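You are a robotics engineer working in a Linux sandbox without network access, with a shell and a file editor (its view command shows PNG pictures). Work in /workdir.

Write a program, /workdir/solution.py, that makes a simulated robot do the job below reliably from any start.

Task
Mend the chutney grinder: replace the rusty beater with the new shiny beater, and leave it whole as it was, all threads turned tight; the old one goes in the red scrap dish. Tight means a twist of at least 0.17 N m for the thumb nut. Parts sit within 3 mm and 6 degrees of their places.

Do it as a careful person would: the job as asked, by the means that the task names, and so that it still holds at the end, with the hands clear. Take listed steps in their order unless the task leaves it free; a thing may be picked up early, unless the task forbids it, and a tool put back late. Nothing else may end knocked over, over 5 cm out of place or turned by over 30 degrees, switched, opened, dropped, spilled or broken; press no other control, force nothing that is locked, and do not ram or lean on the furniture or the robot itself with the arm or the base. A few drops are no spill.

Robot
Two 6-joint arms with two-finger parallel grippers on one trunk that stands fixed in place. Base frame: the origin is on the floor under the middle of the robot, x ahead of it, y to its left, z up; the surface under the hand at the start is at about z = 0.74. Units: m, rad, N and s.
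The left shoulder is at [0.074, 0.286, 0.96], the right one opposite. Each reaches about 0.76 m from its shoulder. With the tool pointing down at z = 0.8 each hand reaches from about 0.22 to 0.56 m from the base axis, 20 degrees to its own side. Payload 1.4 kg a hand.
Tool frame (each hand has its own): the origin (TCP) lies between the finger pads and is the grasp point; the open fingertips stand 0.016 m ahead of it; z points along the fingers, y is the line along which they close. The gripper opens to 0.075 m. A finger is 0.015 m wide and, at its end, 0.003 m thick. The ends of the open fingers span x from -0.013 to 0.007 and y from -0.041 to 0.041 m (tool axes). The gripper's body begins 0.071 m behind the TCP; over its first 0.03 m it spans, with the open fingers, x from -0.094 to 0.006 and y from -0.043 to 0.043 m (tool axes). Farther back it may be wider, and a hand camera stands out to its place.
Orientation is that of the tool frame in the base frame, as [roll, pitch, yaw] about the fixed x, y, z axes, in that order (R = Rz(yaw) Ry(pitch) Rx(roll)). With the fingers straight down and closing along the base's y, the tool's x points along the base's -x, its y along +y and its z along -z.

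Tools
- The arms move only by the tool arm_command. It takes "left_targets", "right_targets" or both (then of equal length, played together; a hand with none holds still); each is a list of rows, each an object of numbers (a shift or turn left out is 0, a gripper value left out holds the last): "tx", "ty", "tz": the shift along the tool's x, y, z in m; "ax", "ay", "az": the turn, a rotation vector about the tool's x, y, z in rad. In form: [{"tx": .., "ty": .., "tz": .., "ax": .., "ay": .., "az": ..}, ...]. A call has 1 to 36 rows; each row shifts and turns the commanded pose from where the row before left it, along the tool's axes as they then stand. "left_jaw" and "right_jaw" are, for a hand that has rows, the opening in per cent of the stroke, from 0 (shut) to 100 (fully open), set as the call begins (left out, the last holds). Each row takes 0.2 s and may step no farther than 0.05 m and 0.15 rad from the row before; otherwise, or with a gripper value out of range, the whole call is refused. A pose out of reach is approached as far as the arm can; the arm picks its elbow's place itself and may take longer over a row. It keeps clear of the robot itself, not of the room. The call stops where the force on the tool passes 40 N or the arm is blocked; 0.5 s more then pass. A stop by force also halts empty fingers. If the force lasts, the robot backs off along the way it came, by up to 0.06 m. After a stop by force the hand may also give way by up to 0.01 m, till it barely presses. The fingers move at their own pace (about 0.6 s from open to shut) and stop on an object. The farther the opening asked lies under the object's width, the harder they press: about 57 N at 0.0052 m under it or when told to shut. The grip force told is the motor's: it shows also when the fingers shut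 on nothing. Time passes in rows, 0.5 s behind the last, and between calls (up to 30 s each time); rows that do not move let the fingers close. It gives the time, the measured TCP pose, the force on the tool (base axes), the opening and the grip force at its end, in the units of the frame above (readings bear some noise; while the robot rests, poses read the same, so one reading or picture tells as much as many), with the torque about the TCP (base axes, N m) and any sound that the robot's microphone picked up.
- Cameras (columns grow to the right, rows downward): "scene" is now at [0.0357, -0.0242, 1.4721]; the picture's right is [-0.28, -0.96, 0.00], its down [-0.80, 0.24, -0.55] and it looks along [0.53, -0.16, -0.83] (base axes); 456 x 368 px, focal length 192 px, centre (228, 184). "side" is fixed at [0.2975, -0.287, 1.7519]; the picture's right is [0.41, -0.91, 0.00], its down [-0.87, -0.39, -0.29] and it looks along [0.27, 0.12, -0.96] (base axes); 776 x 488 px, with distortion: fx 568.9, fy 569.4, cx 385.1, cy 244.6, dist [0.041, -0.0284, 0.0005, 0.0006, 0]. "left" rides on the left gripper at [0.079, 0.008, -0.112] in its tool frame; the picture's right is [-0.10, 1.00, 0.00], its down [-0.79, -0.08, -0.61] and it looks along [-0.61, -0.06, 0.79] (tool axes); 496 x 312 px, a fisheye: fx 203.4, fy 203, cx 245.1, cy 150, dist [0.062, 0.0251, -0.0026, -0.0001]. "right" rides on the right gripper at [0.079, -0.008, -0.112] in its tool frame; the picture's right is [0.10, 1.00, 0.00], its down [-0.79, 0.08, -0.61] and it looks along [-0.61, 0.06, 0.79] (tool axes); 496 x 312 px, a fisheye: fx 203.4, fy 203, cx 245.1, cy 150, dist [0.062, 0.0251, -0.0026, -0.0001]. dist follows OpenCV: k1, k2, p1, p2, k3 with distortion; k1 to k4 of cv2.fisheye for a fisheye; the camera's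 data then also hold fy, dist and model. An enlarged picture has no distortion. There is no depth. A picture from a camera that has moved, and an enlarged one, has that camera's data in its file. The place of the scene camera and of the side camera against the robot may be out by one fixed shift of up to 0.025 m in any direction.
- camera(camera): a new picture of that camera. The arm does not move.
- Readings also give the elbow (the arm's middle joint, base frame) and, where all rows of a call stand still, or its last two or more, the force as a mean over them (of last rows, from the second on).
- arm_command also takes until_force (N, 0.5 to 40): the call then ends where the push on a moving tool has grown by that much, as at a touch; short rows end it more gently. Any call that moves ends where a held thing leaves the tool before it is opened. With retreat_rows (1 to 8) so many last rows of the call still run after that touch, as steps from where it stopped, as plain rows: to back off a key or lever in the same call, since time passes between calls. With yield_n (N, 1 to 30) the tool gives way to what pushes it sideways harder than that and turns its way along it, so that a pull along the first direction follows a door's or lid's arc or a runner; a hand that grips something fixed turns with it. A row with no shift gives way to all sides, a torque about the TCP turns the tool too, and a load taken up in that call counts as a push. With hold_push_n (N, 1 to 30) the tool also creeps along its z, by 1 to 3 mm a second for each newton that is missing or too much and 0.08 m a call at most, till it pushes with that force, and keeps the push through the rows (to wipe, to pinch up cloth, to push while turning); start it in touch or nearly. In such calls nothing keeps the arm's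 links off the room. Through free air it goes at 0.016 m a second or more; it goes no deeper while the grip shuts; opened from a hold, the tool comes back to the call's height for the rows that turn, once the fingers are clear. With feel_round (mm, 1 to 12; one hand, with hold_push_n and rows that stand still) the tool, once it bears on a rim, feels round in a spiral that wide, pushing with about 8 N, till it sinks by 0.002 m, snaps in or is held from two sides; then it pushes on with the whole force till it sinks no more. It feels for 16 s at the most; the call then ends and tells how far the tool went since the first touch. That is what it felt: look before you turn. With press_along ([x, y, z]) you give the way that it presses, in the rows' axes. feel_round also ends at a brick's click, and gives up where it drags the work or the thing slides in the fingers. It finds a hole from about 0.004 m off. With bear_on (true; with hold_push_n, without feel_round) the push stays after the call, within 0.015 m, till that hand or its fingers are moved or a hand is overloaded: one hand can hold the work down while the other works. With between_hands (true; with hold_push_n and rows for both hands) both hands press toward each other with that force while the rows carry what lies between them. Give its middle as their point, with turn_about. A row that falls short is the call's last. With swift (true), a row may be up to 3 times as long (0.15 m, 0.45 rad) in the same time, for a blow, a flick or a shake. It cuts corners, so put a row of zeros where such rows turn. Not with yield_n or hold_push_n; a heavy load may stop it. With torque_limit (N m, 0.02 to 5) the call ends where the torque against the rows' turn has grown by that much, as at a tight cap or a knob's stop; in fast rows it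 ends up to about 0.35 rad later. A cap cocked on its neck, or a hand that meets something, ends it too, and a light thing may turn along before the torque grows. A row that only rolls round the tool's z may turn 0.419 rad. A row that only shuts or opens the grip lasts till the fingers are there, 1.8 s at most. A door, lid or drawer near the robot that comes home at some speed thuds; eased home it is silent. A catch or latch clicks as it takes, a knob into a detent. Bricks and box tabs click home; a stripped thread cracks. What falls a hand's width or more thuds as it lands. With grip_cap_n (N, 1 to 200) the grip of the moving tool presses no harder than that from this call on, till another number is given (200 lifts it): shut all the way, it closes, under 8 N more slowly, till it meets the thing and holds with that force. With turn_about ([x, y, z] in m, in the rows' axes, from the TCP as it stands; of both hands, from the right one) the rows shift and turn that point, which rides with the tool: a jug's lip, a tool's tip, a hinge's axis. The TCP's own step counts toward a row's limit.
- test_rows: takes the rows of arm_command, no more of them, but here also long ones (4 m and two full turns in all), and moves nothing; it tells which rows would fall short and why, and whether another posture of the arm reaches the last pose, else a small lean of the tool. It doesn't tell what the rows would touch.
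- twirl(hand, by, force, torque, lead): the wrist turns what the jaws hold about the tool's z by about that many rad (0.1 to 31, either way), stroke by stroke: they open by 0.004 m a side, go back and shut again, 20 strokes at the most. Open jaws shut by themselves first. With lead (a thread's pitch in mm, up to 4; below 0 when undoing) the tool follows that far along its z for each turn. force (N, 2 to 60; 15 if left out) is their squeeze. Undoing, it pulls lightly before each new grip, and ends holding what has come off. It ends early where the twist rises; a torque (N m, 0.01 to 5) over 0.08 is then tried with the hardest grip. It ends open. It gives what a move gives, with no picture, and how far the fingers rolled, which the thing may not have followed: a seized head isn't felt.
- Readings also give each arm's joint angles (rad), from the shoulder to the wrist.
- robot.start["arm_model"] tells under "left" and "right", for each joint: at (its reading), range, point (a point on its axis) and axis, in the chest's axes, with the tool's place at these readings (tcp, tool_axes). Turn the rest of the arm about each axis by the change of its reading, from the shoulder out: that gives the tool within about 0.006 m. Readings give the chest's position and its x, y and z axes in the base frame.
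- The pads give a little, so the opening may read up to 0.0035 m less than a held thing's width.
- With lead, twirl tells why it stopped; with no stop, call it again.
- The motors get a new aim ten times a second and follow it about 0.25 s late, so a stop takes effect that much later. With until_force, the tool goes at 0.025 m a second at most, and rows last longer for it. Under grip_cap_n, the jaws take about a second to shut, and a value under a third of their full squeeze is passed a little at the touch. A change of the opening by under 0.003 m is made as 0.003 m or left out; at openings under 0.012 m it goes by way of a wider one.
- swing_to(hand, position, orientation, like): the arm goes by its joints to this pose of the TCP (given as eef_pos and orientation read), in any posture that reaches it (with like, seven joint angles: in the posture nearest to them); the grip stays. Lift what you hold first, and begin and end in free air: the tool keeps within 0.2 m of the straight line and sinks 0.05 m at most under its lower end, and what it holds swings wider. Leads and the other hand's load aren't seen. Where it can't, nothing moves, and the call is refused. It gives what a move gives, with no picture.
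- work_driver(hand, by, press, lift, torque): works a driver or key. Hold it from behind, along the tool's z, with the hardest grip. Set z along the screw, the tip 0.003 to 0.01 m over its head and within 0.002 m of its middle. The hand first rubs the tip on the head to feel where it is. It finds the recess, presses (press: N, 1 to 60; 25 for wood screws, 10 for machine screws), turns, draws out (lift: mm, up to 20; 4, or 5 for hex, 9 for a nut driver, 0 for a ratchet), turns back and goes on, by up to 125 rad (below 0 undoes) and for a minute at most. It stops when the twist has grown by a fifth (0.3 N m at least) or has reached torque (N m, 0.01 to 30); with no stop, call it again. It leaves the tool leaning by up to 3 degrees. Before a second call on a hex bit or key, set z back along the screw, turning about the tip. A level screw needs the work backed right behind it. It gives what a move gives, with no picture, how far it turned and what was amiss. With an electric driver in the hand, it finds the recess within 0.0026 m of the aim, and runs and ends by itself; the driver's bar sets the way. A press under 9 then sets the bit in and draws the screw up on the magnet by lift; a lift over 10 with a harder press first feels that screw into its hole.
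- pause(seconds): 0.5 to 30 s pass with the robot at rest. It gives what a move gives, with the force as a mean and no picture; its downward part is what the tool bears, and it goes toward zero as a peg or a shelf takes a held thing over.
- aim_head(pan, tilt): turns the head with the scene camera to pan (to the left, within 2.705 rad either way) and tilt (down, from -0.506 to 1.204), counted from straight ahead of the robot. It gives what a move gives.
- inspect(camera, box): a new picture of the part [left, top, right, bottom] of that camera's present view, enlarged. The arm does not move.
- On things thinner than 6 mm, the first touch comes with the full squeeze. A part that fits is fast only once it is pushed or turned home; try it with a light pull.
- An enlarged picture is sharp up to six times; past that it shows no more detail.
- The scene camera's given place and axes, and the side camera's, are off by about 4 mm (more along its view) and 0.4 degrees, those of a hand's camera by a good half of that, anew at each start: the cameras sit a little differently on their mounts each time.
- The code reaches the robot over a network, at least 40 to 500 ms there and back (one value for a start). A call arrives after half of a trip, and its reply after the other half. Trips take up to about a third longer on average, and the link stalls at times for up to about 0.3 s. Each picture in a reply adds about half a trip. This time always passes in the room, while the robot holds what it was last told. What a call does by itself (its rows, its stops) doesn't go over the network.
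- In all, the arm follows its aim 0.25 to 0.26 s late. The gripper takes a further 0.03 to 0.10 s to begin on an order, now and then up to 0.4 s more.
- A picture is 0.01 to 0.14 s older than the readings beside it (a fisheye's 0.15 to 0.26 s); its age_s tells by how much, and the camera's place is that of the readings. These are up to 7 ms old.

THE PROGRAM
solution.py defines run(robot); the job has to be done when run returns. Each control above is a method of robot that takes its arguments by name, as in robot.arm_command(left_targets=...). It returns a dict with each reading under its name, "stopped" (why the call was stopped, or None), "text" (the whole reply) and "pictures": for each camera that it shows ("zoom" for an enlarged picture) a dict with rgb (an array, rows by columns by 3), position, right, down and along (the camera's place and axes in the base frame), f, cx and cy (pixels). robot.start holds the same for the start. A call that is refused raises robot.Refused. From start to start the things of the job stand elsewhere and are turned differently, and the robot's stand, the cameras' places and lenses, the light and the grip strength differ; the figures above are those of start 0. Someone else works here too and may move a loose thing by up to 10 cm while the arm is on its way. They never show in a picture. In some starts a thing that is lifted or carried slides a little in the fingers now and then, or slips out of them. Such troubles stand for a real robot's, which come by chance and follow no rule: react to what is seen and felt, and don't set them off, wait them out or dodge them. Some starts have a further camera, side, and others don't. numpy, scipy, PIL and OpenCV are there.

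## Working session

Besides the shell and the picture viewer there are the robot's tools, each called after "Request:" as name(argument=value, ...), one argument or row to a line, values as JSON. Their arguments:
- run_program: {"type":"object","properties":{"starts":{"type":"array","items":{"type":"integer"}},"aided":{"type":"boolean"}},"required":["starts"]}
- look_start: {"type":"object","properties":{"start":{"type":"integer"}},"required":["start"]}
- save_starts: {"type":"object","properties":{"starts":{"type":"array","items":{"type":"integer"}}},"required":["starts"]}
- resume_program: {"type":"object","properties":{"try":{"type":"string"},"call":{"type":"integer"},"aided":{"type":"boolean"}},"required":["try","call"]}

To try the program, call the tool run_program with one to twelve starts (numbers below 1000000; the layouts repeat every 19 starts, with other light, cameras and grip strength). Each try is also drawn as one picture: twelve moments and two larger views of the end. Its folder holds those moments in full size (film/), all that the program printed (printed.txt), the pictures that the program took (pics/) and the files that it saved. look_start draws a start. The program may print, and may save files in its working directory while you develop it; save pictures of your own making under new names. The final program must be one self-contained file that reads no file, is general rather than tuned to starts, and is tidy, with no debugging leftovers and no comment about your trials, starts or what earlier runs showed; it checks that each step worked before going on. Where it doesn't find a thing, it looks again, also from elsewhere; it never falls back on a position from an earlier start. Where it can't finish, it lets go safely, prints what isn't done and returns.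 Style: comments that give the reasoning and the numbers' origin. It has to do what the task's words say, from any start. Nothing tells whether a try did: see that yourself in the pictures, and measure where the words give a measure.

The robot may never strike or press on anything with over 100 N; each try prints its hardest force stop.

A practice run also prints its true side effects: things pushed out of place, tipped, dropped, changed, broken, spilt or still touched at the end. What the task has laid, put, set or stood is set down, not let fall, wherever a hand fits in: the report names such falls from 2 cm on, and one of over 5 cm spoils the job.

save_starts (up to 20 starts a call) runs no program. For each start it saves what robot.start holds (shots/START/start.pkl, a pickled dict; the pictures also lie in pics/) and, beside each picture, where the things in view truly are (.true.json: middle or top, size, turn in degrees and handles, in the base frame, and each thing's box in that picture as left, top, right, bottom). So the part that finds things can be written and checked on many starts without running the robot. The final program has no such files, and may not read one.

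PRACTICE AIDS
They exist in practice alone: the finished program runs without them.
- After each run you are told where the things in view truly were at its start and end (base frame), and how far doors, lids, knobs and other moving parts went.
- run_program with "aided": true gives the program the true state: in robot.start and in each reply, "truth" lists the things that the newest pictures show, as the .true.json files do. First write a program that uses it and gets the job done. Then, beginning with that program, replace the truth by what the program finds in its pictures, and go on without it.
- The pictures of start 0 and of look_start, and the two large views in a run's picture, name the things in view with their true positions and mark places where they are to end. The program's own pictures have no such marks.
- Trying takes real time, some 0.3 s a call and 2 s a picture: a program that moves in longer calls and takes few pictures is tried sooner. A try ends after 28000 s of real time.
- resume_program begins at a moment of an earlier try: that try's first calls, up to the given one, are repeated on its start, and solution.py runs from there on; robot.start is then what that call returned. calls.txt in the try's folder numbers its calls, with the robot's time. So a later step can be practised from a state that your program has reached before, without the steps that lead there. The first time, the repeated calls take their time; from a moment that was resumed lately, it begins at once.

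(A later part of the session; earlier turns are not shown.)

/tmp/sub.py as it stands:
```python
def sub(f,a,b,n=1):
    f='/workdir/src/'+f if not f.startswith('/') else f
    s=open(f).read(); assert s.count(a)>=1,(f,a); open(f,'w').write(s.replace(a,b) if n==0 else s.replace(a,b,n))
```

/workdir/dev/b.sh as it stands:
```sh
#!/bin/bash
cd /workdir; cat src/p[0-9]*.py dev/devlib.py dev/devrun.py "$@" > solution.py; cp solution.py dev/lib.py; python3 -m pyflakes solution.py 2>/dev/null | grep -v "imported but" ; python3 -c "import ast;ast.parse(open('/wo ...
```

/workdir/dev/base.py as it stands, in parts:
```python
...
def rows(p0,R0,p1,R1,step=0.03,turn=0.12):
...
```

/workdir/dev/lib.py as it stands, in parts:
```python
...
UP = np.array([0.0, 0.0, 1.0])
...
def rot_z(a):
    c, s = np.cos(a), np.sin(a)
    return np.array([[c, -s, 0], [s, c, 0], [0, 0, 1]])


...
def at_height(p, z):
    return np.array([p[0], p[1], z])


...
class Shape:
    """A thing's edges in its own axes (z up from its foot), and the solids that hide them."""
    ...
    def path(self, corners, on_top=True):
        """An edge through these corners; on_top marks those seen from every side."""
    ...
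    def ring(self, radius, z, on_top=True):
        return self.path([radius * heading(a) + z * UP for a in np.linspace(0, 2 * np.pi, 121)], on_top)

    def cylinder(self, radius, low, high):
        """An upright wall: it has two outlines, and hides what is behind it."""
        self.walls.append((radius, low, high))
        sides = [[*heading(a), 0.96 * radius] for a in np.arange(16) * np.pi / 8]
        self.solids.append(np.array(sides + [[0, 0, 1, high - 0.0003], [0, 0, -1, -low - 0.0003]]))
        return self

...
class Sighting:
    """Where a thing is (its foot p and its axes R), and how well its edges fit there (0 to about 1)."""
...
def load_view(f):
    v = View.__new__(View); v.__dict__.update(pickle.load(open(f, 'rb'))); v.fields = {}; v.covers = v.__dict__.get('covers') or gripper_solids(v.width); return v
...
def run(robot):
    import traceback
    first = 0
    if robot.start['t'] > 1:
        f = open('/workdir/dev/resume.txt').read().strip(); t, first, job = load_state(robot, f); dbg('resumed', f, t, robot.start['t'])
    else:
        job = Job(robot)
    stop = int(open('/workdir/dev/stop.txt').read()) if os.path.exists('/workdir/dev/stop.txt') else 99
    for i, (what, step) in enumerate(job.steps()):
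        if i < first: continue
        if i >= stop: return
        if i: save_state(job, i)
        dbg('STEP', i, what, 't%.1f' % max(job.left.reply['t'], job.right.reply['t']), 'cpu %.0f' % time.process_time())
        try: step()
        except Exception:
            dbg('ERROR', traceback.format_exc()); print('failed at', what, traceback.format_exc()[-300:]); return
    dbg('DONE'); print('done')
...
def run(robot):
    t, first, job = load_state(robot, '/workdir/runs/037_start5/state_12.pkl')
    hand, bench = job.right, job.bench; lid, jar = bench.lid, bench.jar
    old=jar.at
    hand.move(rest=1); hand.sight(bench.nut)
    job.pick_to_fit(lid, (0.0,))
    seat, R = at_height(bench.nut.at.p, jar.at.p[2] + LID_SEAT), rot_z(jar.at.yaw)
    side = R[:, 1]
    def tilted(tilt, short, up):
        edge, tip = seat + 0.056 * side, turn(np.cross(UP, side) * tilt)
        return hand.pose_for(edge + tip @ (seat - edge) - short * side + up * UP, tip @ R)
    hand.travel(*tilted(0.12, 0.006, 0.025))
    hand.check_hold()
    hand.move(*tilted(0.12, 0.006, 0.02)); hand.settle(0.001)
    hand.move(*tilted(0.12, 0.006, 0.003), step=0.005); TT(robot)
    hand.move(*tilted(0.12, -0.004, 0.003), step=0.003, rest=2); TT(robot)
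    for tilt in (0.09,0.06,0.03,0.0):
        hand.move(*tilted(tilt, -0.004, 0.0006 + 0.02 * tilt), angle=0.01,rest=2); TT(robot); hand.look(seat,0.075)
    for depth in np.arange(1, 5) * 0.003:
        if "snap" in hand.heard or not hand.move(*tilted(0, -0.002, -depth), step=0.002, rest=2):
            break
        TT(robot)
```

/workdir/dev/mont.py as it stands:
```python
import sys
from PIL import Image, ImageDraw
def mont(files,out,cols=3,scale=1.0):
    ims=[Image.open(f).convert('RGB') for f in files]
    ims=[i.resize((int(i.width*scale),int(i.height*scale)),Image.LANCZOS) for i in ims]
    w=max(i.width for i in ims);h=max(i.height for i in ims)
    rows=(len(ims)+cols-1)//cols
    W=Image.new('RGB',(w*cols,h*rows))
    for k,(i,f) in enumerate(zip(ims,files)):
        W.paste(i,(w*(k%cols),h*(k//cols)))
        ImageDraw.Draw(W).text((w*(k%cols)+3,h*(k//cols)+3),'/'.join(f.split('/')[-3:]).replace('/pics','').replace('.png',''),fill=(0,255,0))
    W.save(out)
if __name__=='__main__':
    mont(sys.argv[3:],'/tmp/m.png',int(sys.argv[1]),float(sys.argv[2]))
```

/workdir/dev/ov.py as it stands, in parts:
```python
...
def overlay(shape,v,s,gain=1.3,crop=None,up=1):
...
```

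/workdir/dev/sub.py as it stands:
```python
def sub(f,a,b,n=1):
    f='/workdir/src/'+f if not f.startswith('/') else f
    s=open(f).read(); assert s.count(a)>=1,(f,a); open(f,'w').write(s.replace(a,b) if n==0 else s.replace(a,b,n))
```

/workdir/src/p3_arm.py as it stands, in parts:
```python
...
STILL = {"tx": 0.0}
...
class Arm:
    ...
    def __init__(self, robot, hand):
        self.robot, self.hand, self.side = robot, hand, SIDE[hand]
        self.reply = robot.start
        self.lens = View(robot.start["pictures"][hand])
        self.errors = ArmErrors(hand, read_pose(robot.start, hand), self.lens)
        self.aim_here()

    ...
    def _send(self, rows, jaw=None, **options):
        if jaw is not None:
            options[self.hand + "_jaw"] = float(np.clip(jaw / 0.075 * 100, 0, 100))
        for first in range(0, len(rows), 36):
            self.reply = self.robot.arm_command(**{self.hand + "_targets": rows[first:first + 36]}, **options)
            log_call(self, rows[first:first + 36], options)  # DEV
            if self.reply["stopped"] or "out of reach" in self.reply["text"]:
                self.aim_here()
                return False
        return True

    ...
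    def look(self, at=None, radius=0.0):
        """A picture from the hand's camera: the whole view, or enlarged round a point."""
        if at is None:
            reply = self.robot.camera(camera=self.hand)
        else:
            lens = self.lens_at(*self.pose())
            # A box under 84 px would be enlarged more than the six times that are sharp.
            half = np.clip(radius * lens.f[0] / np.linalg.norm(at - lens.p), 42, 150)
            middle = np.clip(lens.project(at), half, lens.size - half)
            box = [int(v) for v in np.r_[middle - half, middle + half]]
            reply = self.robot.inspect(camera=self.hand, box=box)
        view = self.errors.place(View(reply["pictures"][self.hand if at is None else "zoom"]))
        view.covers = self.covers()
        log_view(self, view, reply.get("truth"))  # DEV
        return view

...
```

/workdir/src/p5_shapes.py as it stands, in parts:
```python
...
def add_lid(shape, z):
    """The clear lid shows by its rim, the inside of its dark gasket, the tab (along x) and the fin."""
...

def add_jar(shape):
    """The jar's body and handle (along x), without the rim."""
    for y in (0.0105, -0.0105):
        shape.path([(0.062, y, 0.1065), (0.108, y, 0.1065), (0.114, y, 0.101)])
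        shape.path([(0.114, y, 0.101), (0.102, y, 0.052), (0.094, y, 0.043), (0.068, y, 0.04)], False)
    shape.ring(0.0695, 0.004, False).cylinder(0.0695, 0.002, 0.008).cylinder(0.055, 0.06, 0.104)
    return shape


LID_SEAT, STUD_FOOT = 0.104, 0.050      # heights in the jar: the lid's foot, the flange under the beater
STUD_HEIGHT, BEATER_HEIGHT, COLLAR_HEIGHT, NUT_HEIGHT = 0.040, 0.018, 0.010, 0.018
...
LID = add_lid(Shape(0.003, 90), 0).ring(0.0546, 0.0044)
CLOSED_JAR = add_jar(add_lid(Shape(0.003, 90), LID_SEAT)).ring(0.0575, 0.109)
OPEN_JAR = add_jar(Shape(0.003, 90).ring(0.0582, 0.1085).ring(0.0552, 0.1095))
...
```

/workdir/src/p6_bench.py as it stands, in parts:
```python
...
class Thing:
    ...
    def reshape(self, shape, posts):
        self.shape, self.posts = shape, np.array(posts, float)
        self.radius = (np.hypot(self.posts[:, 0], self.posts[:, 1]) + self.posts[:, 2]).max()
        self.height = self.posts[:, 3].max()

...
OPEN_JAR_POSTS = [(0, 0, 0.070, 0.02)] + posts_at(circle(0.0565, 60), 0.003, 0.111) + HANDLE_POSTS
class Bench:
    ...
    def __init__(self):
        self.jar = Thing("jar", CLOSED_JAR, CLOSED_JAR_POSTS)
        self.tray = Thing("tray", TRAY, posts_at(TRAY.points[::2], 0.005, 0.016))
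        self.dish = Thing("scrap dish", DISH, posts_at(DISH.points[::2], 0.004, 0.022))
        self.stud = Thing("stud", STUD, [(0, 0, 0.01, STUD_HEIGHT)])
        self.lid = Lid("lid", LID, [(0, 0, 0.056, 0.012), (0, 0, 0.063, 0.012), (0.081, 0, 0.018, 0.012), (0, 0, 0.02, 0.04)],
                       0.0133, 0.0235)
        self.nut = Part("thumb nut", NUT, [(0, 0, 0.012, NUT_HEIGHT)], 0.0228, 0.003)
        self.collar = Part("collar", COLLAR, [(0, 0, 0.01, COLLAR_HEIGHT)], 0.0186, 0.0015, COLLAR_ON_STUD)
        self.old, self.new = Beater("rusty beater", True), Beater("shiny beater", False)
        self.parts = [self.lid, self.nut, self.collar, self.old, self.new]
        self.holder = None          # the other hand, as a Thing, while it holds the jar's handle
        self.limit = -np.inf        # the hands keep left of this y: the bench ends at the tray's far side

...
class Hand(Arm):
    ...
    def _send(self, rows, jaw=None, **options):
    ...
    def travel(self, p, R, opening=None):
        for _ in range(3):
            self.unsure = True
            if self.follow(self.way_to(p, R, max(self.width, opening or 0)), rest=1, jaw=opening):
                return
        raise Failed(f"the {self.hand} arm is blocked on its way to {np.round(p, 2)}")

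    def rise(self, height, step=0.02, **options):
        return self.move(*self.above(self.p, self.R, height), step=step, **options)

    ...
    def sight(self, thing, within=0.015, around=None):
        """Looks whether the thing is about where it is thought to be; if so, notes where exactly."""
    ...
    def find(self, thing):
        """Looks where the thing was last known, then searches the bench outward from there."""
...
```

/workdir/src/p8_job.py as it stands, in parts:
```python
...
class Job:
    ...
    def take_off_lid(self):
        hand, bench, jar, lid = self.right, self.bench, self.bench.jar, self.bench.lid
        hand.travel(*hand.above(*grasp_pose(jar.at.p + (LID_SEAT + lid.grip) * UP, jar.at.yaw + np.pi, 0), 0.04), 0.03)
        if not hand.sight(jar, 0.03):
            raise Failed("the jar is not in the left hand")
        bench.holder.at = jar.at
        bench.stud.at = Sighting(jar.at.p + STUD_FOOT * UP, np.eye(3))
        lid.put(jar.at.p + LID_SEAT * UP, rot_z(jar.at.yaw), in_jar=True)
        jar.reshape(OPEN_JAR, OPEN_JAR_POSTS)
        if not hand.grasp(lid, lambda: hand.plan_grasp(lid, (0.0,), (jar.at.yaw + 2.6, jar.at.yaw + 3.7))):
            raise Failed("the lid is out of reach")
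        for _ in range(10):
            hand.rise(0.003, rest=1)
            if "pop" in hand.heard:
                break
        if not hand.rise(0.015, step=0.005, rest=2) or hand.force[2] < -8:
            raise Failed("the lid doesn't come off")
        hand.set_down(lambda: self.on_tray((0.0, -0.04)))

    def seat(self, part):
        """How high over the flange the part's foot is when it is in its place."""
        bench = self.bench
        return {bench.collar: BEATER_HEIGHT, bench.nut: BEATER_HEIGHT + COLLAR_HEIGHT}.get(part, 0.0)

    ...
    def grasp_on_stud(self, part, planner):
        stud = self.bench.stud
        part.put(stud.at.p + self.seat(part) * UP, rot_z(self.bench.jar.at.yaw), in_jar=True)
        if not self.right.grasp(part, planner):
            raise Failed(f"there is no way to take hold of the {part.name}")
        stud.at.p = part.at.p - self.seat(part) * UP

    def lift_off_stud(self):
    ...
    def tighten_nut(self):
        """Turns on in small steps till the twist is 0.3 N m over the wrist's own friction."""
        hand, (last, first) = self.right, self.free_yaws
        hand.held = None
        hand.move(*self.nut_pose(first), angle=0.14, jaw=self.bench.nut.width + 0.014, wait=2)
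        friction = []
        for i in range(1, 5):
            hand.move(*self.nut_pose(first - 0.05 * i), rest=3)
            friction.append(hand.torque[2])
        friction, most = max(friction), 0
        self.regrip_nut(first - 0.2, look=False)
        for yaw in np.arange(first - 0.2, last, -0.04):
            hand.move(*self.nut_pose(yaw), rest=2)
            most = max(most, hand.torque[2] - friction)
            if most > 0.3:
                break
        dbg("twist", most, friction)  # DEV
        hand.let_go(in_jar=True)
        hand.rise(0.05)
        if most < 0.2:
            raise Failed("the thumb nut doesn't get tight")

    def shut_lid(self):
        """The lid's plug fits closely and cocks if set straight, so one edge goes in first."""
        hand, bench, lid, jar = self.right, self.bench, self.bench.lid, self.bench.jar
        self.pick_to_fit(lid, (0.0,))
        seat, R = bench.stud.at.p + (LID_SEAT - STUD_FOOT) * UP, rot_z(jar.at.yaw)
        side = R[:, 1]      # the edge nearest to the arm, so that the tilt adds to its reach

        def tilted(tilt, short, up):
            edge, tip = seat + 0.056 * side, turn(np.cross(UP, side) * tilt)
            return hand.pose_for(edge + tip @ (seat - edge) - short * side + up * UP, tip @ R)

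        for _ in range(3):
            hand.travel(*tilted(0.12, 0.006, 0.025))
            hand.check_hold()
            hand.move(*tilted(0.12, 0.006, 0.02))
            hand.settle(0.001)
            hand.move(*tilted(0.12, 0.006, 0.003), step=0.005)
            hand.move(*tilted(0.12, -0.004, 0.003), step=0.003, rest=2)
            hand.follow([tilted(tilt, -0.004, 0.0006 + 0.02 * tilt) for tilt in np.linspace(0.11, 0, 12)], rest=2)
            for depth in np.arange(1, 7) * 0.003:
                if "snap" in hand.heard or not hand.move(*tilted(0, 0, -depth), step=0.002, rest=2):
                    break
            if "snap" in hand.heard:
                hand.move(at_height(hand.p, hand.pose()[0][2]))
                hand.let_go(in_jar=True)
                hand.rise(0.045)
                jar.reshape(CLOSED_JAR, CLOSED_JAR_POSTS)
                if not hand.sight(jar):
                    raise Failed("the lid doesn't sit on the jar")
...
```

```bash
cd /workdir && python3 - <<'E'
import sys; sys.path.insert(0,'/workdir/dev')
from sub import sub
# steady before pictures
sub('p3_arm.py','''        self.reply = robot.start
''','''        self.reply, self.steady = robot.start, True
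''')
sub('p3_arm.py','''        for first in range(0, len(rows), 36):
''','''        self.steady = rows[-1] is STILL
        for first in range(0, len(rows), 36):
''')
sub('p3_arm.py','''        if at is None:
            reply = self.robot.camera''','''        if not self.steady:     # the picture is 0.2 s older than its pose, and the arm trails by 0.25 s
            self._send([STILL])
        if at is None:
            reply = self.robot.camera''')
sub('p5_shapes.py','''def add_jar(shape):
    """The jar's body and handle (along x), without the rim."""
    for y in (0.0105, -0.0105):
        shape.path([(0.062, y, 0.1065), (0.108, y, 0.1065), (0.114, y, 0.101)])
        shape.path([(0.114, y, 0.101), (0.102, y, 0.052), (0.094, y, 0.043), (0.068, y, 0.04)], False)
    shape.ring(0.0695, 0.004, False).cylinder(0.0695, 0.002, 0.008).cylinder(0.055, 0.06, 0.104)
    return shape
''','''def add_closed_jar(shape, z):
    """The lid on the jar's rim, the loop of the handle (along x), the foot and the body."""
    add_lid(shape, z + LID_SEAT).ring(0.0575, z + 0.109)
    for y in (0.0105, -0.0105):
        shape.path([(0.062, y, z + 0.1065), (0.108, y, z + 0.1065), (0.114, y, z + 0.101)])
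        shape.path([(0.114, y, z + 0.101), (0.102, y, z + 0.052), (0.094, y, z + 0.043), (0.068, y, z + 0.04)], False)
    return shape.ring(0.0695, z + 0.004, False).cylinder(0.0695, z + 0.002, z + 0.008).cylinder(0.055, z + 0.06, z + 0.104)
''')
s=open('src/p5_shapes.py').read()
a=s.index('CLOSED_JAR ='); b=s.index('TRAY =')
s=s[:a]+'''LID_ON_JAR = add_closed_jar(Shape(0.003, 90), -LID_SEAT)
CLOSED_JAR = add_closed_jar(Shape(0.003, 90), 0)
'''+s[b:]
s=s.replace('LID_SEAT, STUD_FOOT = 0.104, 0.050 ','LID_SEAT, STUD_FOOT = 0.104, 0.049 ')
open('src/p5_shapes.py','w').write(s)
sub('p6_bench.py','0.0133, 0.0235)','0.0133, 0.0235, LID_ON_JAR)')
sub('p8_job.py','jar.reshape(OPEN_JAR, OPEN_JAR_POSTS)','jar.reshape(None, OPEN_JAR_POSTS)')
sub('p8_job.py','''        stud.at.p = part.at.p - self.seat(part) * UP
''','''        stud.at.p = at_height(part.at.p, stud.at.p[2])
''')
sub('p8_job.py','''        hand.rise(0.05)
        if most < 0.2:''','''        hand.rise(0.04)
        if hand.sight(self.bench.nut, 0.005):
            self.bench.stud.at.p[:2] = self.bench.nut.at.p[:2]
        if most < 0.2:''')
sub('p8_job.py','''        for _ in range(3):
            hand.travel(*tilted(0.12, 0.006, 0.025))''','''        for height in (0.001, 0.003, -0.001, 0.001):
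            seat[2] = jar.at.p[2] + LID_SEAT + height
            hand.travel(*tilted(0.12, 0.006, 0.025))''')
sub('p8_job.py','seat, R = bench.stud.at.p + (LID_SEAT - STUD_FOOT) * UP, rot_z(jar.at.yaw)','seat, R = bench.stud.at.p.copy(), rot_z(jar.at.yaw)')
sub('p8_job.py','*tilted(0, 0, -depth)','*tilted(0, -0.002, -depth)')
sub('p8_job.py','np.arange(1, 7) * 0.003','np.arange(1, 6) * 0.003')
E
dev/b.sh
cat > dev/s.sh <<'E'
#!/bin/bash
# s.sh RUN [pattern]: compact log of run(s)
cd /workdir; for d in runs/$1*; do echo "== $d"; grep -E "${2:-^(S|STEP|calib|ERR|jar|twist|DONE|NOTE)}" $d/out.txt | sed 's/fit \[\([0-9.]*\)[^]]*\]/f\1/; s/  */ /g; s/\[ /[/g' | cut -c1-${3:-170}; done
E
chmod +x dev/s.sh
```

```text
(no output)
```

Request:
run_program(
  starts=[0,1,2,3],
  aided=true,
)

```text
start 0: the program ran to its end; ended at 268 s after 136 calls; force stops 0; side effects: chutney jar is still touched; chutney nut is still touched; picture: runs/040_start0/film.png
truly, at the start (base frame, m): chutney jar middle [0.44, -0.092, 0.795], turned -46.0 degrees; shiny beater middle [0.64, -0.272, 0.749], turned -55.0 degrees; sealing collar middle [0.423, -0.076, 0.813], turned -46.0 degrees; thumb nut middle [0.423, -0.076, 0.827], turned -46.0 degrees; chutney jar lid middle [0.435, -0.088, 0.864], turned -46.0 degrees; rusty beater middle [0.423, -0.076, 0.799], turned -46.0 degrees; scrap dish top [0.666, -0.438, 0.744], turned 180.0 degrees; filter lid middle [0.373, 0.162, 0.753], turned -90.0 degrees; brass tray middle [0.448, -0.433, 0.748], turned -90.0 degrees; filter pot middle [0.473, 0.157, 0.775], turned -90.0 degrees; pressing disc middle [0.378, 0.262, 0.769], turned -90.0 degrees; pierced cup middle [0.473, 0.262, 0.773], turned -90.0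 degrees
truly, at the end (base frame, m): chutney jar middle [0.397, -0.071, 0.796], turned 133.0 degrees; shiny beater middle [0.485, -0.375, 0.753], turned -101.0 degrees; sealing collar middle [0.413, -0.088, 0.813], turned 133.0 degrees; thumb nut middle [0.413, -0.088, 0.827], turned 133.0 degrees; chutney jar lid middle [0.435, -0.468, 0.764], turned -25.0 degrees; rusty beater middle [0.413, -0.088, 0.799], turned 133.0 degrees; scrap dish top [0.666, -0.438, 0.744], turned 180.0 degrees; filter lid middle [0.373, 0.162, 0.753], turned -90.0 degrees; filter pot middle [0.473, 0.157, 0.775], turned -90.0 degrees; pressing disc middle [0.378, 0.262, 0.769], turned -90.0 degrees; pierced cup middle [0.473, 0.262, 0.773], turned -90.0 degrees; brass tray middle [0.448, -0.433, 0.748], turned -90.0 degrees; napkin middle [0.682, 0.213, 0.758], its own corners [[0.601, 0.254, 0.741], [0.656, 0.16, 0.741], [0.808, 0.176, 0.741], [0.658, 0.264, 0.747]], 20% lying open; leaflet middle [0.833, -0.182, 0.889], turned -93.0 degrees; red scrap dish middle [0.666, -0.438, 0.751], turned 180.0 degrees
truly, parts that move: red gift box right inner wall turns from 90 (shut) to 0 (open) degrees: 0 at the start, 0 to 0 on the way, 0 at the end; red gift box right front ear turns from 90 (shut) to 0 (open) degrees: -0 at the start, -0 to -0 on the way, -0 at the end; red gift box right wall top turns from 90 (shut) to 0 (open) degrees: 0 at the start, 0 to 0 on the way, 0 at the end; red gift box right outer wall turns from 90 (shut) to 0 (open) degrees: -0 at the start, -0 to -0 on the way, -0 at the end; red gift box right back ear turns from 90 (shut) to 0 (open) degrees: 0 at the start, 0 to 0 on the way, 0 at the end; red gift box front wall turns from 90 (shut) to 0 (open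) degrees: 0 at the start, 0 to 0 on the way, 0 at the end
failed at take off the thumb nut solution.py", line 511, in follow
    path = [self._joints(*pose) for pose in poses]
            ~~~~~~~~~~~~^^^^^^^
  File "solution.py", line 493, in _joints
    raise Failed(f"the {self.hand} hand can't reach {np.round(p, 3)}")
<run_path>.Failed: the right hand can't reach [ 0.412 -0.095  0.835]

start 1: the program ran to its end; ended at 911 s after 441 calls; force stops 0; side effects: none; picture: runs/040_start1/film.png
truly, at the start (base frame, m): chutney jar middle [0.365, -0.115, 0.795], turned -127.0 degrees; shiny beater middle [0.643, -0.143, 0.749], turned 112.0 degrees; sealing collar middle [0.379, -0.097, 0.813], turned -127.0 degrees; thumb nut middle [0.379, -0.097, 0.827], turned -127.0 degrees; chutney jar lid middle [0.369, -0.11, 0.864], turned -127.0 degrees; rusty beater middle [0.379, -0.097, 0.799], turned -127.0 degrees; scrap dish top [0.798, -0.351, 0.744], turned -158.0 degrees; filter lid middle [0.373, 0.212, 0.753], turned -90.0 degrees; brass tray middle [0.448, -0.383, 0.748], turned -90.0 degrees; filter pot middle [0.473, 0.207, 0.775], turned -90.0 degrees; pressing disc middle [0.378, 0.312, 0.769], turned -90.0 degrees; pierced cup middle [0.473, 0.312, 0.773], turned -90.0 degrees
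truly, at the end (base frame, m): chutney jar middle [0.364, -0.118, 0.795], turned -129.0 degrees; shiny beater middle [0.378, -0.099, 0.799], turned -128.0 degrees; sealing collar middle [0.378, -0.099, 0.813], turned -157.0 degrees; thumb nut middle [0.378, -0.1, 0.827], turned -54.0 degrees; chutney jar lid middle [0.368, -0.113, 0.864], turned -128.0 degrees; rusty beater middle [0.803, -0.35, 0.753], turned 86.0 degrees; scrap dish top [0.798, -0.351, 0.744], turned -158.0 degrees; pressing disc middle [0.378, 0.312, 0.769], turned -90.0 degrees; filter lid middle [0.373, 0.212, 0.753], turned -90.0 degrees; pierced cup middle [0.473, 0.312, 0.773], turned -90.0 degrees; brass tray middle [0.448, -0.383, 0.748], turned -90.0 degrees; filter pot middle [0.473, 0.207, 0.775], turned -90.0 degrees; red gift box right inner wall middle [0.443, 0.518, 0.741], turned to 0.0 degrees (shut 90.0, open 0.0); red gift box right wall top middle [0.443, 0.555, 0.741], turned to 0.0 degrees (shut 90.0, open 0.0); red gift box right front ear middle [0.354, 0.605, 0.741], turned to -0.0 degrees (shut 90.0, open 0.0); red gift box right outer wall middle [0.443, 0.592, 0.741], turned to -0.0 degrees (shut 90.0, open 0.0)
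truly, parts that move: red gift box right inner wall turns from 90 (shut) to 0 (open) degrees: 0 at the start, 0 to 0 on the way, 0 at the end; red gift box right wall top turns from 90 (shut) to 0 (open) degrees: 0 at the start, 0 to 0 on the way, 0 at the end; red gift box right front ear turns from 90 (shut) to 0 (open) degrees: -0 at the start, -0 to -0 on the way, -0 at the end; red gift box right outer wall turns from 90 (shut) to 0 (open) degrees: -0 at the start, -0 to -0 on the way, -0 at the end
done

start 2: the program ran to its end; ended at 195 s after 111 calls; force stops 0; side effects: none; picture: runs/040_start2/film.png
truly, at the start (base frame, m): chutney jar middle [0.485, 0.068, 0.795], turned -97.0 degrees; shiny beater middle [0.628, 0.016, 0.749], turned -153.0 degrees; thumb nut middle [0.488, 0.091, 0.827], turned -97.0 degrees; chutney jar lid middle [0.486, 0.074, 0.864], turned -97.0 degrees; rusty beater middle [0.488, 0.091, 0.799], turned -97.0 degrees; scrap dish top [0.772, -0.342, 0.744], turned -100.0 degrees; filter lid middle [0.423, 0.262, 0.753], turned -90.0 degrees; filter pot middle [0.523, 0.257, 0.775], turned -90.0 degrees; pressing disc middle [0.428, 0.362, 0.769], turned -90.0 degrees; pierced cup middle [0.523, 0.362, 0.773], turned -90.0 degrees; brass tray middle [0.498, -0.333, 0.748], turned -90.0 degrees
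truly, at the end (base frame, m): chutney jar middle [0.445, -0.077, 0.795], turned 134.0 degrees; shiny beater middle [0.543, -0.276, 0.753], turned -178.0 degrees; sealing collar middle [0.461, -0.093, 0.813], turned 134.0 degrees; thumb nut middle [0.461, -0.093, 0.827], turned 134.0 degrees; chutney jar lid middle [0.449, -0.081, 0.864], turned 134.0 degrees; rusty beater middle [0.461, -0.093, 0.799], turned 134.0 degrees; scrap dish top [0.772, -0.342, 0.744], turned -100.0 degrees; brass tray middle [0.498, -0.333, 0.748], turned -90.0 degrees; filter pot middle [0.523, 0.257, 0.775], turned -90.0 degrees; filter lid middle [0.423, 0.262, 0.753], turned -90.0 degrees; leaflet middle [0.858, 0.025, 0.889], turned -100.0 degrees
truly, parts that move: red gift box right inner wall turns from 90 (shut) to 0 (open) degrees: 0 at the start, 0 to 0 on the way, 0 at the end; red gift box right wall top turns from 90 (shut) to 0 (open) degrees: 0 at the start, 0 to 0 on the way, 0 at the end; red gift box right outer wall turns from 90 (shut) to 0 (open) degrees: -0 at the start, -0 to -0 on the way, -0 at the end; red gift box right front ear turns from 90 (shut) to 0 (open) degrees: -0 at the start, -0 to -0 on the way, -0 at the end
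failed at hold the jar pening or 0)), rest=1, jaw=opening):
                   ~~~~~~~~~~~^^^^^^^^^^^^^^^^^^^^^^^^^^^^^^^^^^^^^
  File "solution.py", line 1167, in way_to
    raise Failed(f"the {self.hand} hand has no clear way to {np.round(p, 2)}")
<run_path>.Failed: the left hand has no clear way to [ 0.49 -0.21  0.88]

start 3: the program ran to its end; ended at 1025 s after 488 calls; force stops 0; side effects: none; picture: runs/040_start3/film.png
truly, at the start (base frame, m): chutney jar middle [0.502, 0.072, 0.795], turned -72.0 degrees; shiny beater middle [0.59, -0.095, 0.749], turned -92.0 degrees; thumb nut middle [0.495, 0.094, 0.827], turned -72.0 degrees; chutney jar lid middle [0.5, 0.078, 0.864], turned -72.0 degrees; rusty beater middle [0.495, 0.094, 0.799], turned -72.0 degrees; scrap dish top [0.733, -0.332, 0.744], turned 17.0 degrees; pressing disc middle [0.378, 0.362, 0.769], turned -90.0 degrees; pierced cup middle [0.473, 0.362, 0.773], turned -90.0 degrees; red gift box right front ear middle [0.354, 0.655, 0.741], turned to -0.0 degrees (shut 90.0, open 0.0); red gift box right inner wall middle [0.443, 0.568, 0.741], turned to 0.0 degrees (shut 90.0, open 0.0); brass tray middle [0.448, -0.333, 0.748], turned -90.0 degrees; filter lid middle [0.373, 0.262, 0.753], turned -90.0 degrees; red gift box right wall top middle [0.443, 0.605, 0.741], turned to 0.0 degrees (shut 90.0, open 0.0); red gift box right outer wall middle [0.443, 0.642, 0.741], turned to -0.0 degrees (shut 90.0, open 0.0); filter pot middle [0.473, 0.257, 0.775], turned -90.0 degrees; red gift box front wall middle [0.353, 0.765, 0.741], turned to 0.0 degrees (shut 90.0, open 0.0)
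truly, at the end (base frame, m): chutney jar middle [0.497, 0.07, 0.795], turned -72.0 degrees; shiny beater middle [0.49, 0.092, 0.799], turned 109.0 degrees; sealing collar middle [0.491, 0.092, 0.813], turned -74.0 degrees; thumb nut middle [0.49, 0.092, 0.827], turned 8.0 degrees; chutney jar lid middle [0.495, 0.076, 0.864], turned -73.0 degrees; rusty beater middle [0.75, -0.334, 0.753], turned 81.0 degrees; scrap dish top [0.737, -0.331, 0.744], turned 17.0 degrees; pressing disc middle [0.378, 0.362, 0.769], turned -90.0 degrees; filter lid middle [0.373, 0.262, 0.753], turned -90.0 degrees; brass tray middle [0.448, -0.333, 0.748], turned -90.0 degrees; filter pot middle [0.473, 0.257, 0.775], turned -90.0 degrees; pierced cup middle [0.473, 0.362, 0.773], turned -90.0 degrees; red gift box right inner wall middle [0.443, 0.568, 0.741], turned to 0.0 degrees (shut 90.0, open 0.0); red gift box right wall top middle [0.443, 0.605, 0.741], turned to 0.0 degrees (shut 90.0, open 0.0); red gift box right front ear middle [0.354, 0.655, 0.741], turned to -0.0 degrees (shut 90.0, open 0.0)
truly, parts that move: red gift box right front ear turns from 90 (shut) to 0 (open) degrees: -0 at the start, -0 to -0 on the way, -0 at the end; red gift box right inner wall turns from 90 (shut) to 0 (open) degrees: 0 at the start, 0 to 0 on the way, 0 at the end; red gift box right wall top turns from 90 (shut) to 0 (open) degrees: 0 at the start, 0 to 0 on the way, 0 at the end; red gift box right outer wall turns from 90 (shut) to 0 (open) degrees: -0 at the start, -0 to -0 on the way, -0 at the end; red gift box front wall turns from 90 (shut) to 0 (open) degrees: 0 at the start, 0 to 0 on the way, 0 at the end
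done
```

```bash
cd /workdir; dev/s.sh 040 '^(STEP|ERR|twist|DONE)' | cut -c1-60 | awk '{printf "%s | ", $0} /^(DONE|ERR)/{print ""}'
```

```text
== runs/040_start0 | STEP 0 look round t0.0 cpu 0 | STEP 1 lay the shiny beater ready t83.8 cpu 47 | STEP 2 bring the jar between the hands t146.0 cpu 52 | STEP 3 hold the jar t175.5 cpu 56 | STEP 4 take off the lid t199.7 cpu 58 | STEP 5 take off the thumb nut t254.8 cpu 64 | ERROR Traceback (most recent call last): | 
== runs/040_start1 | STEP 0 look round t0.0 cpu 0 | STEP 1 lay the shiny beater ready t81.7 cpu 46 | STEP 2 bring the jar between the hands t142.4 cpu 51 | STEP 3 hold the jar t167.3 cpu 55 | STEP 4 take off the lid t190.2 cpu 57 | STEP 5 take off the thumb nut t235.7 cpu 61 | STEP 6 take off the collar t462.1 cpu 63 | STEP 7 put the rusty beater in the scrap dish t487.5 cpu 63 | STEP 8 fit the shiny beater t519.0 cpu 64 | STEP 9 fit the collar t552.0 cpu 65 | STEP 10 screw on the thumb nut t584.2 cpu 66 | STEP 11 tighten the thumb nut t802.0 cpu 68 | twist 0.37 0.05 | STEP 12 shut the lid t836.1 cpu 68 | STEP 13 put the jar back t874.3 cpu 70 | DONE | 
== runs/040_start2 | STEP 0 look round t0.0 cpu 0 | STEP 1 lay the shiny beater ready t68.9 cpu 43 | STEP 2 bring the jar between the hands t128.7 cpu 48 | STEP 3 hold the jar t183.5 cpu 57 | ERROR Traceback (most recent call last): | 
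== runs/040_start3 | STEP 0 look round t0.0 cpu 0 | STEP 1 lay the shiny beater ready t83.4 cpu 44 | STEP 2 bring the jar between the hands t145.6 cpu 49 | STEP 3 hold the jar t250.5 cpu 65 | STEP 4 take off the lid t274.7 cpu 67 | STEP 5 take off the thumb nut t315.5 cpu 71 | STEP 6 take off the collar t541.5 cpu 72 | STEP 7 put the rusty beater in the scrap dish t571.1 cpu 73 | STEP 8 fit the shiny beater t602.6 cpu 74 | STEP 9 fit the collar t633.7 cpu 75 | STEP 10 screw on the thumb nut t663.2 cpu 76 | STEP 11 tighten the thumb nut t876.5 cpu 78 | twist 0.31 0.04 | STEP 12 shut the lid t906.6 cpu 78 | STEP 13 put the jar back t948.2 cpu 80 | DONE | 
```

```bash
cd /workdir && awk '/^STEP 4/,0' runs/040_start0/out.txt | grep -v '^  view' | sed 's/fit \[\([0-9.]*\),[^]]*\]/f\1/; s/  */ /g; s/\[ /[/g' | cut -c1-190 | grep -v '^ File\|^ ~\|^ [a-z]*[._(]' | head -60
```

```text
STEP 4 take off the lid t199.7 cpu 58
S r v31 jar [0.4104 -0.0918 0.7408] y-66 t0.6 f0.73 dguess [-6.1 -10.5 -0.4] dtrue [-3.3 -3.9 1.3] y-19 t0
S r v32 lid [0.411 -0.0922 0.8448] y140 t0.8 f0.77 dguess [0.6 -0.4 0. ] dtrue [-2.6 -3.8 0.8] y7 t0
S r v33 lid [0.4117 -0.0931 0.8447] y133 t0.9 f0.75 dguess [0.8 -0.9 -0.2] dtrue [-1.9 -4.7 0.7] y-0 t0
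S r v34 lid* [0.4167 -0.4653 0.7665] y-24 t0.8 fit [0.87] dguess [0.5 -1.2 -3.2] dtrue [1.1 -6.5 0.5] y1 t0
STEP 5 take off the thumb nut t254.8 cpu 64
S r v35 thumb nut [0.4116 -0.0947 0.8175] y-5 t0.5 f0.76 dguess [1.2 -2.9 -0.3] dtrue [-1.4 -6.7 -0.5] y42 t0
ERROR Traceback (most recent call last):
 try: step()
 return self.follow(self.line((self.p, self.R), goal, step, angle), **options)
 path = [self._joints(*pose) for pose in poses]
 raise Failed(f"the {self.hand} hand can't reach {np.round(p, 3)}")
<run_path>.Failed: the right hand can't reach [0.412 -0.095 0.835]
```

```bash
cd /workdir && for r in 040_start2 040_start3; do awk '/^STEP 2/,/^STEP 4/' runs/$r/out.txt | grep -E '^(S|jar|STEP)' | sed 's/fit \[\([0-9.]*\),[^]]*\]/f\1/; s/  */ /g; s/\[ /[/g' | cut -c1-150; done; tail -22 runs/040_start2/out.txt | grep -E 'File|line' | cut -c1-100
```

```text
STEP 2 bring the jar between the hands t128.7 cpu 48
jar move left False 3.141592653589793 -0.25 [0.4817 0.0931 0. ] -1.6934085501288525 -> [0.4644 -0.029 0. ] -1.882449287787042
S l v28 jar [0.4835 0.0852 0.7397] y-97 t0.5 f0.83 dguess [1.9 -7.9 -0.3] dtrue [-4.3 -5.6 0.2] y0 t0
S l v29 jar [0.4662 -0.0254 0.7415] y-107 t0.6 f0.74 dguess [1.4 0.2 1.5] dtrue [-4.6 -7.4 2. ] y-0 t0
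jar move right False 3.141592653589793 0.25 [0.4662 -0.0254 0. ] -1.8735034157223809 -> [0.4558 -0.09 0. ] -3.961897402027128
S r v30 jar [0.4663 -0.0155 0.743 ] y-108 t0.5 f0.67 dguess [0.1 9.9 1.5] dtrue [-4.4 2.5 3.5] y-1 t0
S r v31 jar [0.4582 -0.0913 0.7429] y135 t0.1 f0.73 dguess [0.9 0.6 2.9] dtrue [-2.7 2.2 3.4] y1 t0
STEP 3 hold the jar t183.5 cpu 57
S l v32 jar [0.4566 -0.1005 0.7443] y-73 t0.4 f0.59 dguess [-1.6 -9.2 1.4] dtrue [-4.4 -7. 4.8] y-27 t0
STEP 2 bring the jar between the hands t145.6 cpu 49
jar move left False 0 0.25 [0.4888 0.0954 0. ] -1.2612098015231141 -> [0.4625 0.0336 0. ] -1.4862671015651152
S l v28 jar [0.4913 0.0951 0.7412] y-72 t0.6 f0.77 dguess [2.5 -0.3 1.2] dtrue [-3.6 1.2 1.7] y-0 t0
S l v29 jar [0.4652 0.0386 0.7417] y-85 t0.7 f0.77 dguess [1.8 2.1 1.7] dtrue [-3.4 0.7 2.2] y-1 t0
jar move left False 0 0.5 [0.4652 0.0386 0. ] -1.4764877892167712 -> [0.4652 0.0386 0. ] -1.6836052569509676
S l v30 jar [0.466 0.0385 0.7427] y-85 t0.4 f0.67 dguess [0.9 -0.1 1. ] dtrue [-2.6 0.6 3.2] y-1 t0
S l v31 jar [0.468 0.0381 0.7416] y80 t0.4 f0.67 dguess [1. -0.1 1.6] dtrue [-2.4 2.2 2.1] y-4 t0
jar move left False 3.141592653589793 0.5 [0.468 0.0381 0. ] -4.884084277158042 -> [0.41 -0.09 0. ] -3.961897402027128
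S l v32 jar [0.4681 0.038 0.7416] y86 t0.4 f0.66 dguess [0.1 -0.1 0. ] dtrue [-2.3 2.1 2.1] y2 t0
S l v33 jar [0.4089 -0.0862 0.7436] y-46 t0.1 f0.66 dguess [0.2 0.3 3.6] dtrue [-3.1 0.2 4.1] y-0 t0
jar move right False 3.141592653589793 0.0 [0.4089 -0.0862 0. ] -0.8055764839167936 -> [0.41 -0.09 0. ] -3.9618974020271276
S r v34 jar [0.4084 -0.0855 0.7426] y-45 t1.2 f0.68 dguess [-0.5 0.8 -1. ] dtrue [-3.6 1. 3.1] y1 t0
S r v35 jar [0.414 -0.0942 0.7437] y134 t0.4 f0.69 dguess [0.7 -2.5 3.7] dtrue [-4. 0.3 4.2] y0 t0
STEP 3 hold the jar t250.5 cpu 65
S l v36 jar [0.4146 -0.094 0.7421] y134 t0.4 f0.64 dguess [0.7 0.2 -1.6] dtrue [-3.3 0.5 2.6] y-0 t0
STEP 4 take off the lid t274.7 cpu 67
  File "solution.py", line 1872, in run
  File "solution.py", line 1505, in hold_jar
  File "solution.py", line 1173, in travel
  File "solution.py", line 1167, in way_to
```

```bash
cd /workdir && cat > dev/sv.py <<'E'
# sv.py run:num ... : logged views with the best sighting overlaid -> /tmp/m.png
import sys; sys.path.insert(0,'/workdir/dev')
from ov import *
import lib,glob
def load(spec):
    run,n=spec.split(':'); d=sorted(glob.glob('/workdir/runs/%s*'%run))[-1]+'/views/%03d'%int(n)
    v=load_view(d+'.pkl'); s=pickle.load(open(d+'.s','rb')) if os.path.exists(d+'.s') else None
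    return v,s
if __name__=='__main__':
    fs=[]
    for spec in sys.argv[3:]:
        v,s=load(spec)
        fs.append(overlay(getattr(lib,s['shape']),v,Sighting(s['S'][0]['p'],s['S'][0]['R']),gain=1.3) if s and s['S'] else overlay(None,v,None))
    mont(fs,'/tmp/m.png',int(sys.argv[1]),float(sys.argv[2]))
E
python3 dev/sv.py 3 0.8 040_start0:31 040_start0:32 040_start2:32 040_start3:31 040_start3:33 040_start3:36
```

```text
(no output)
```

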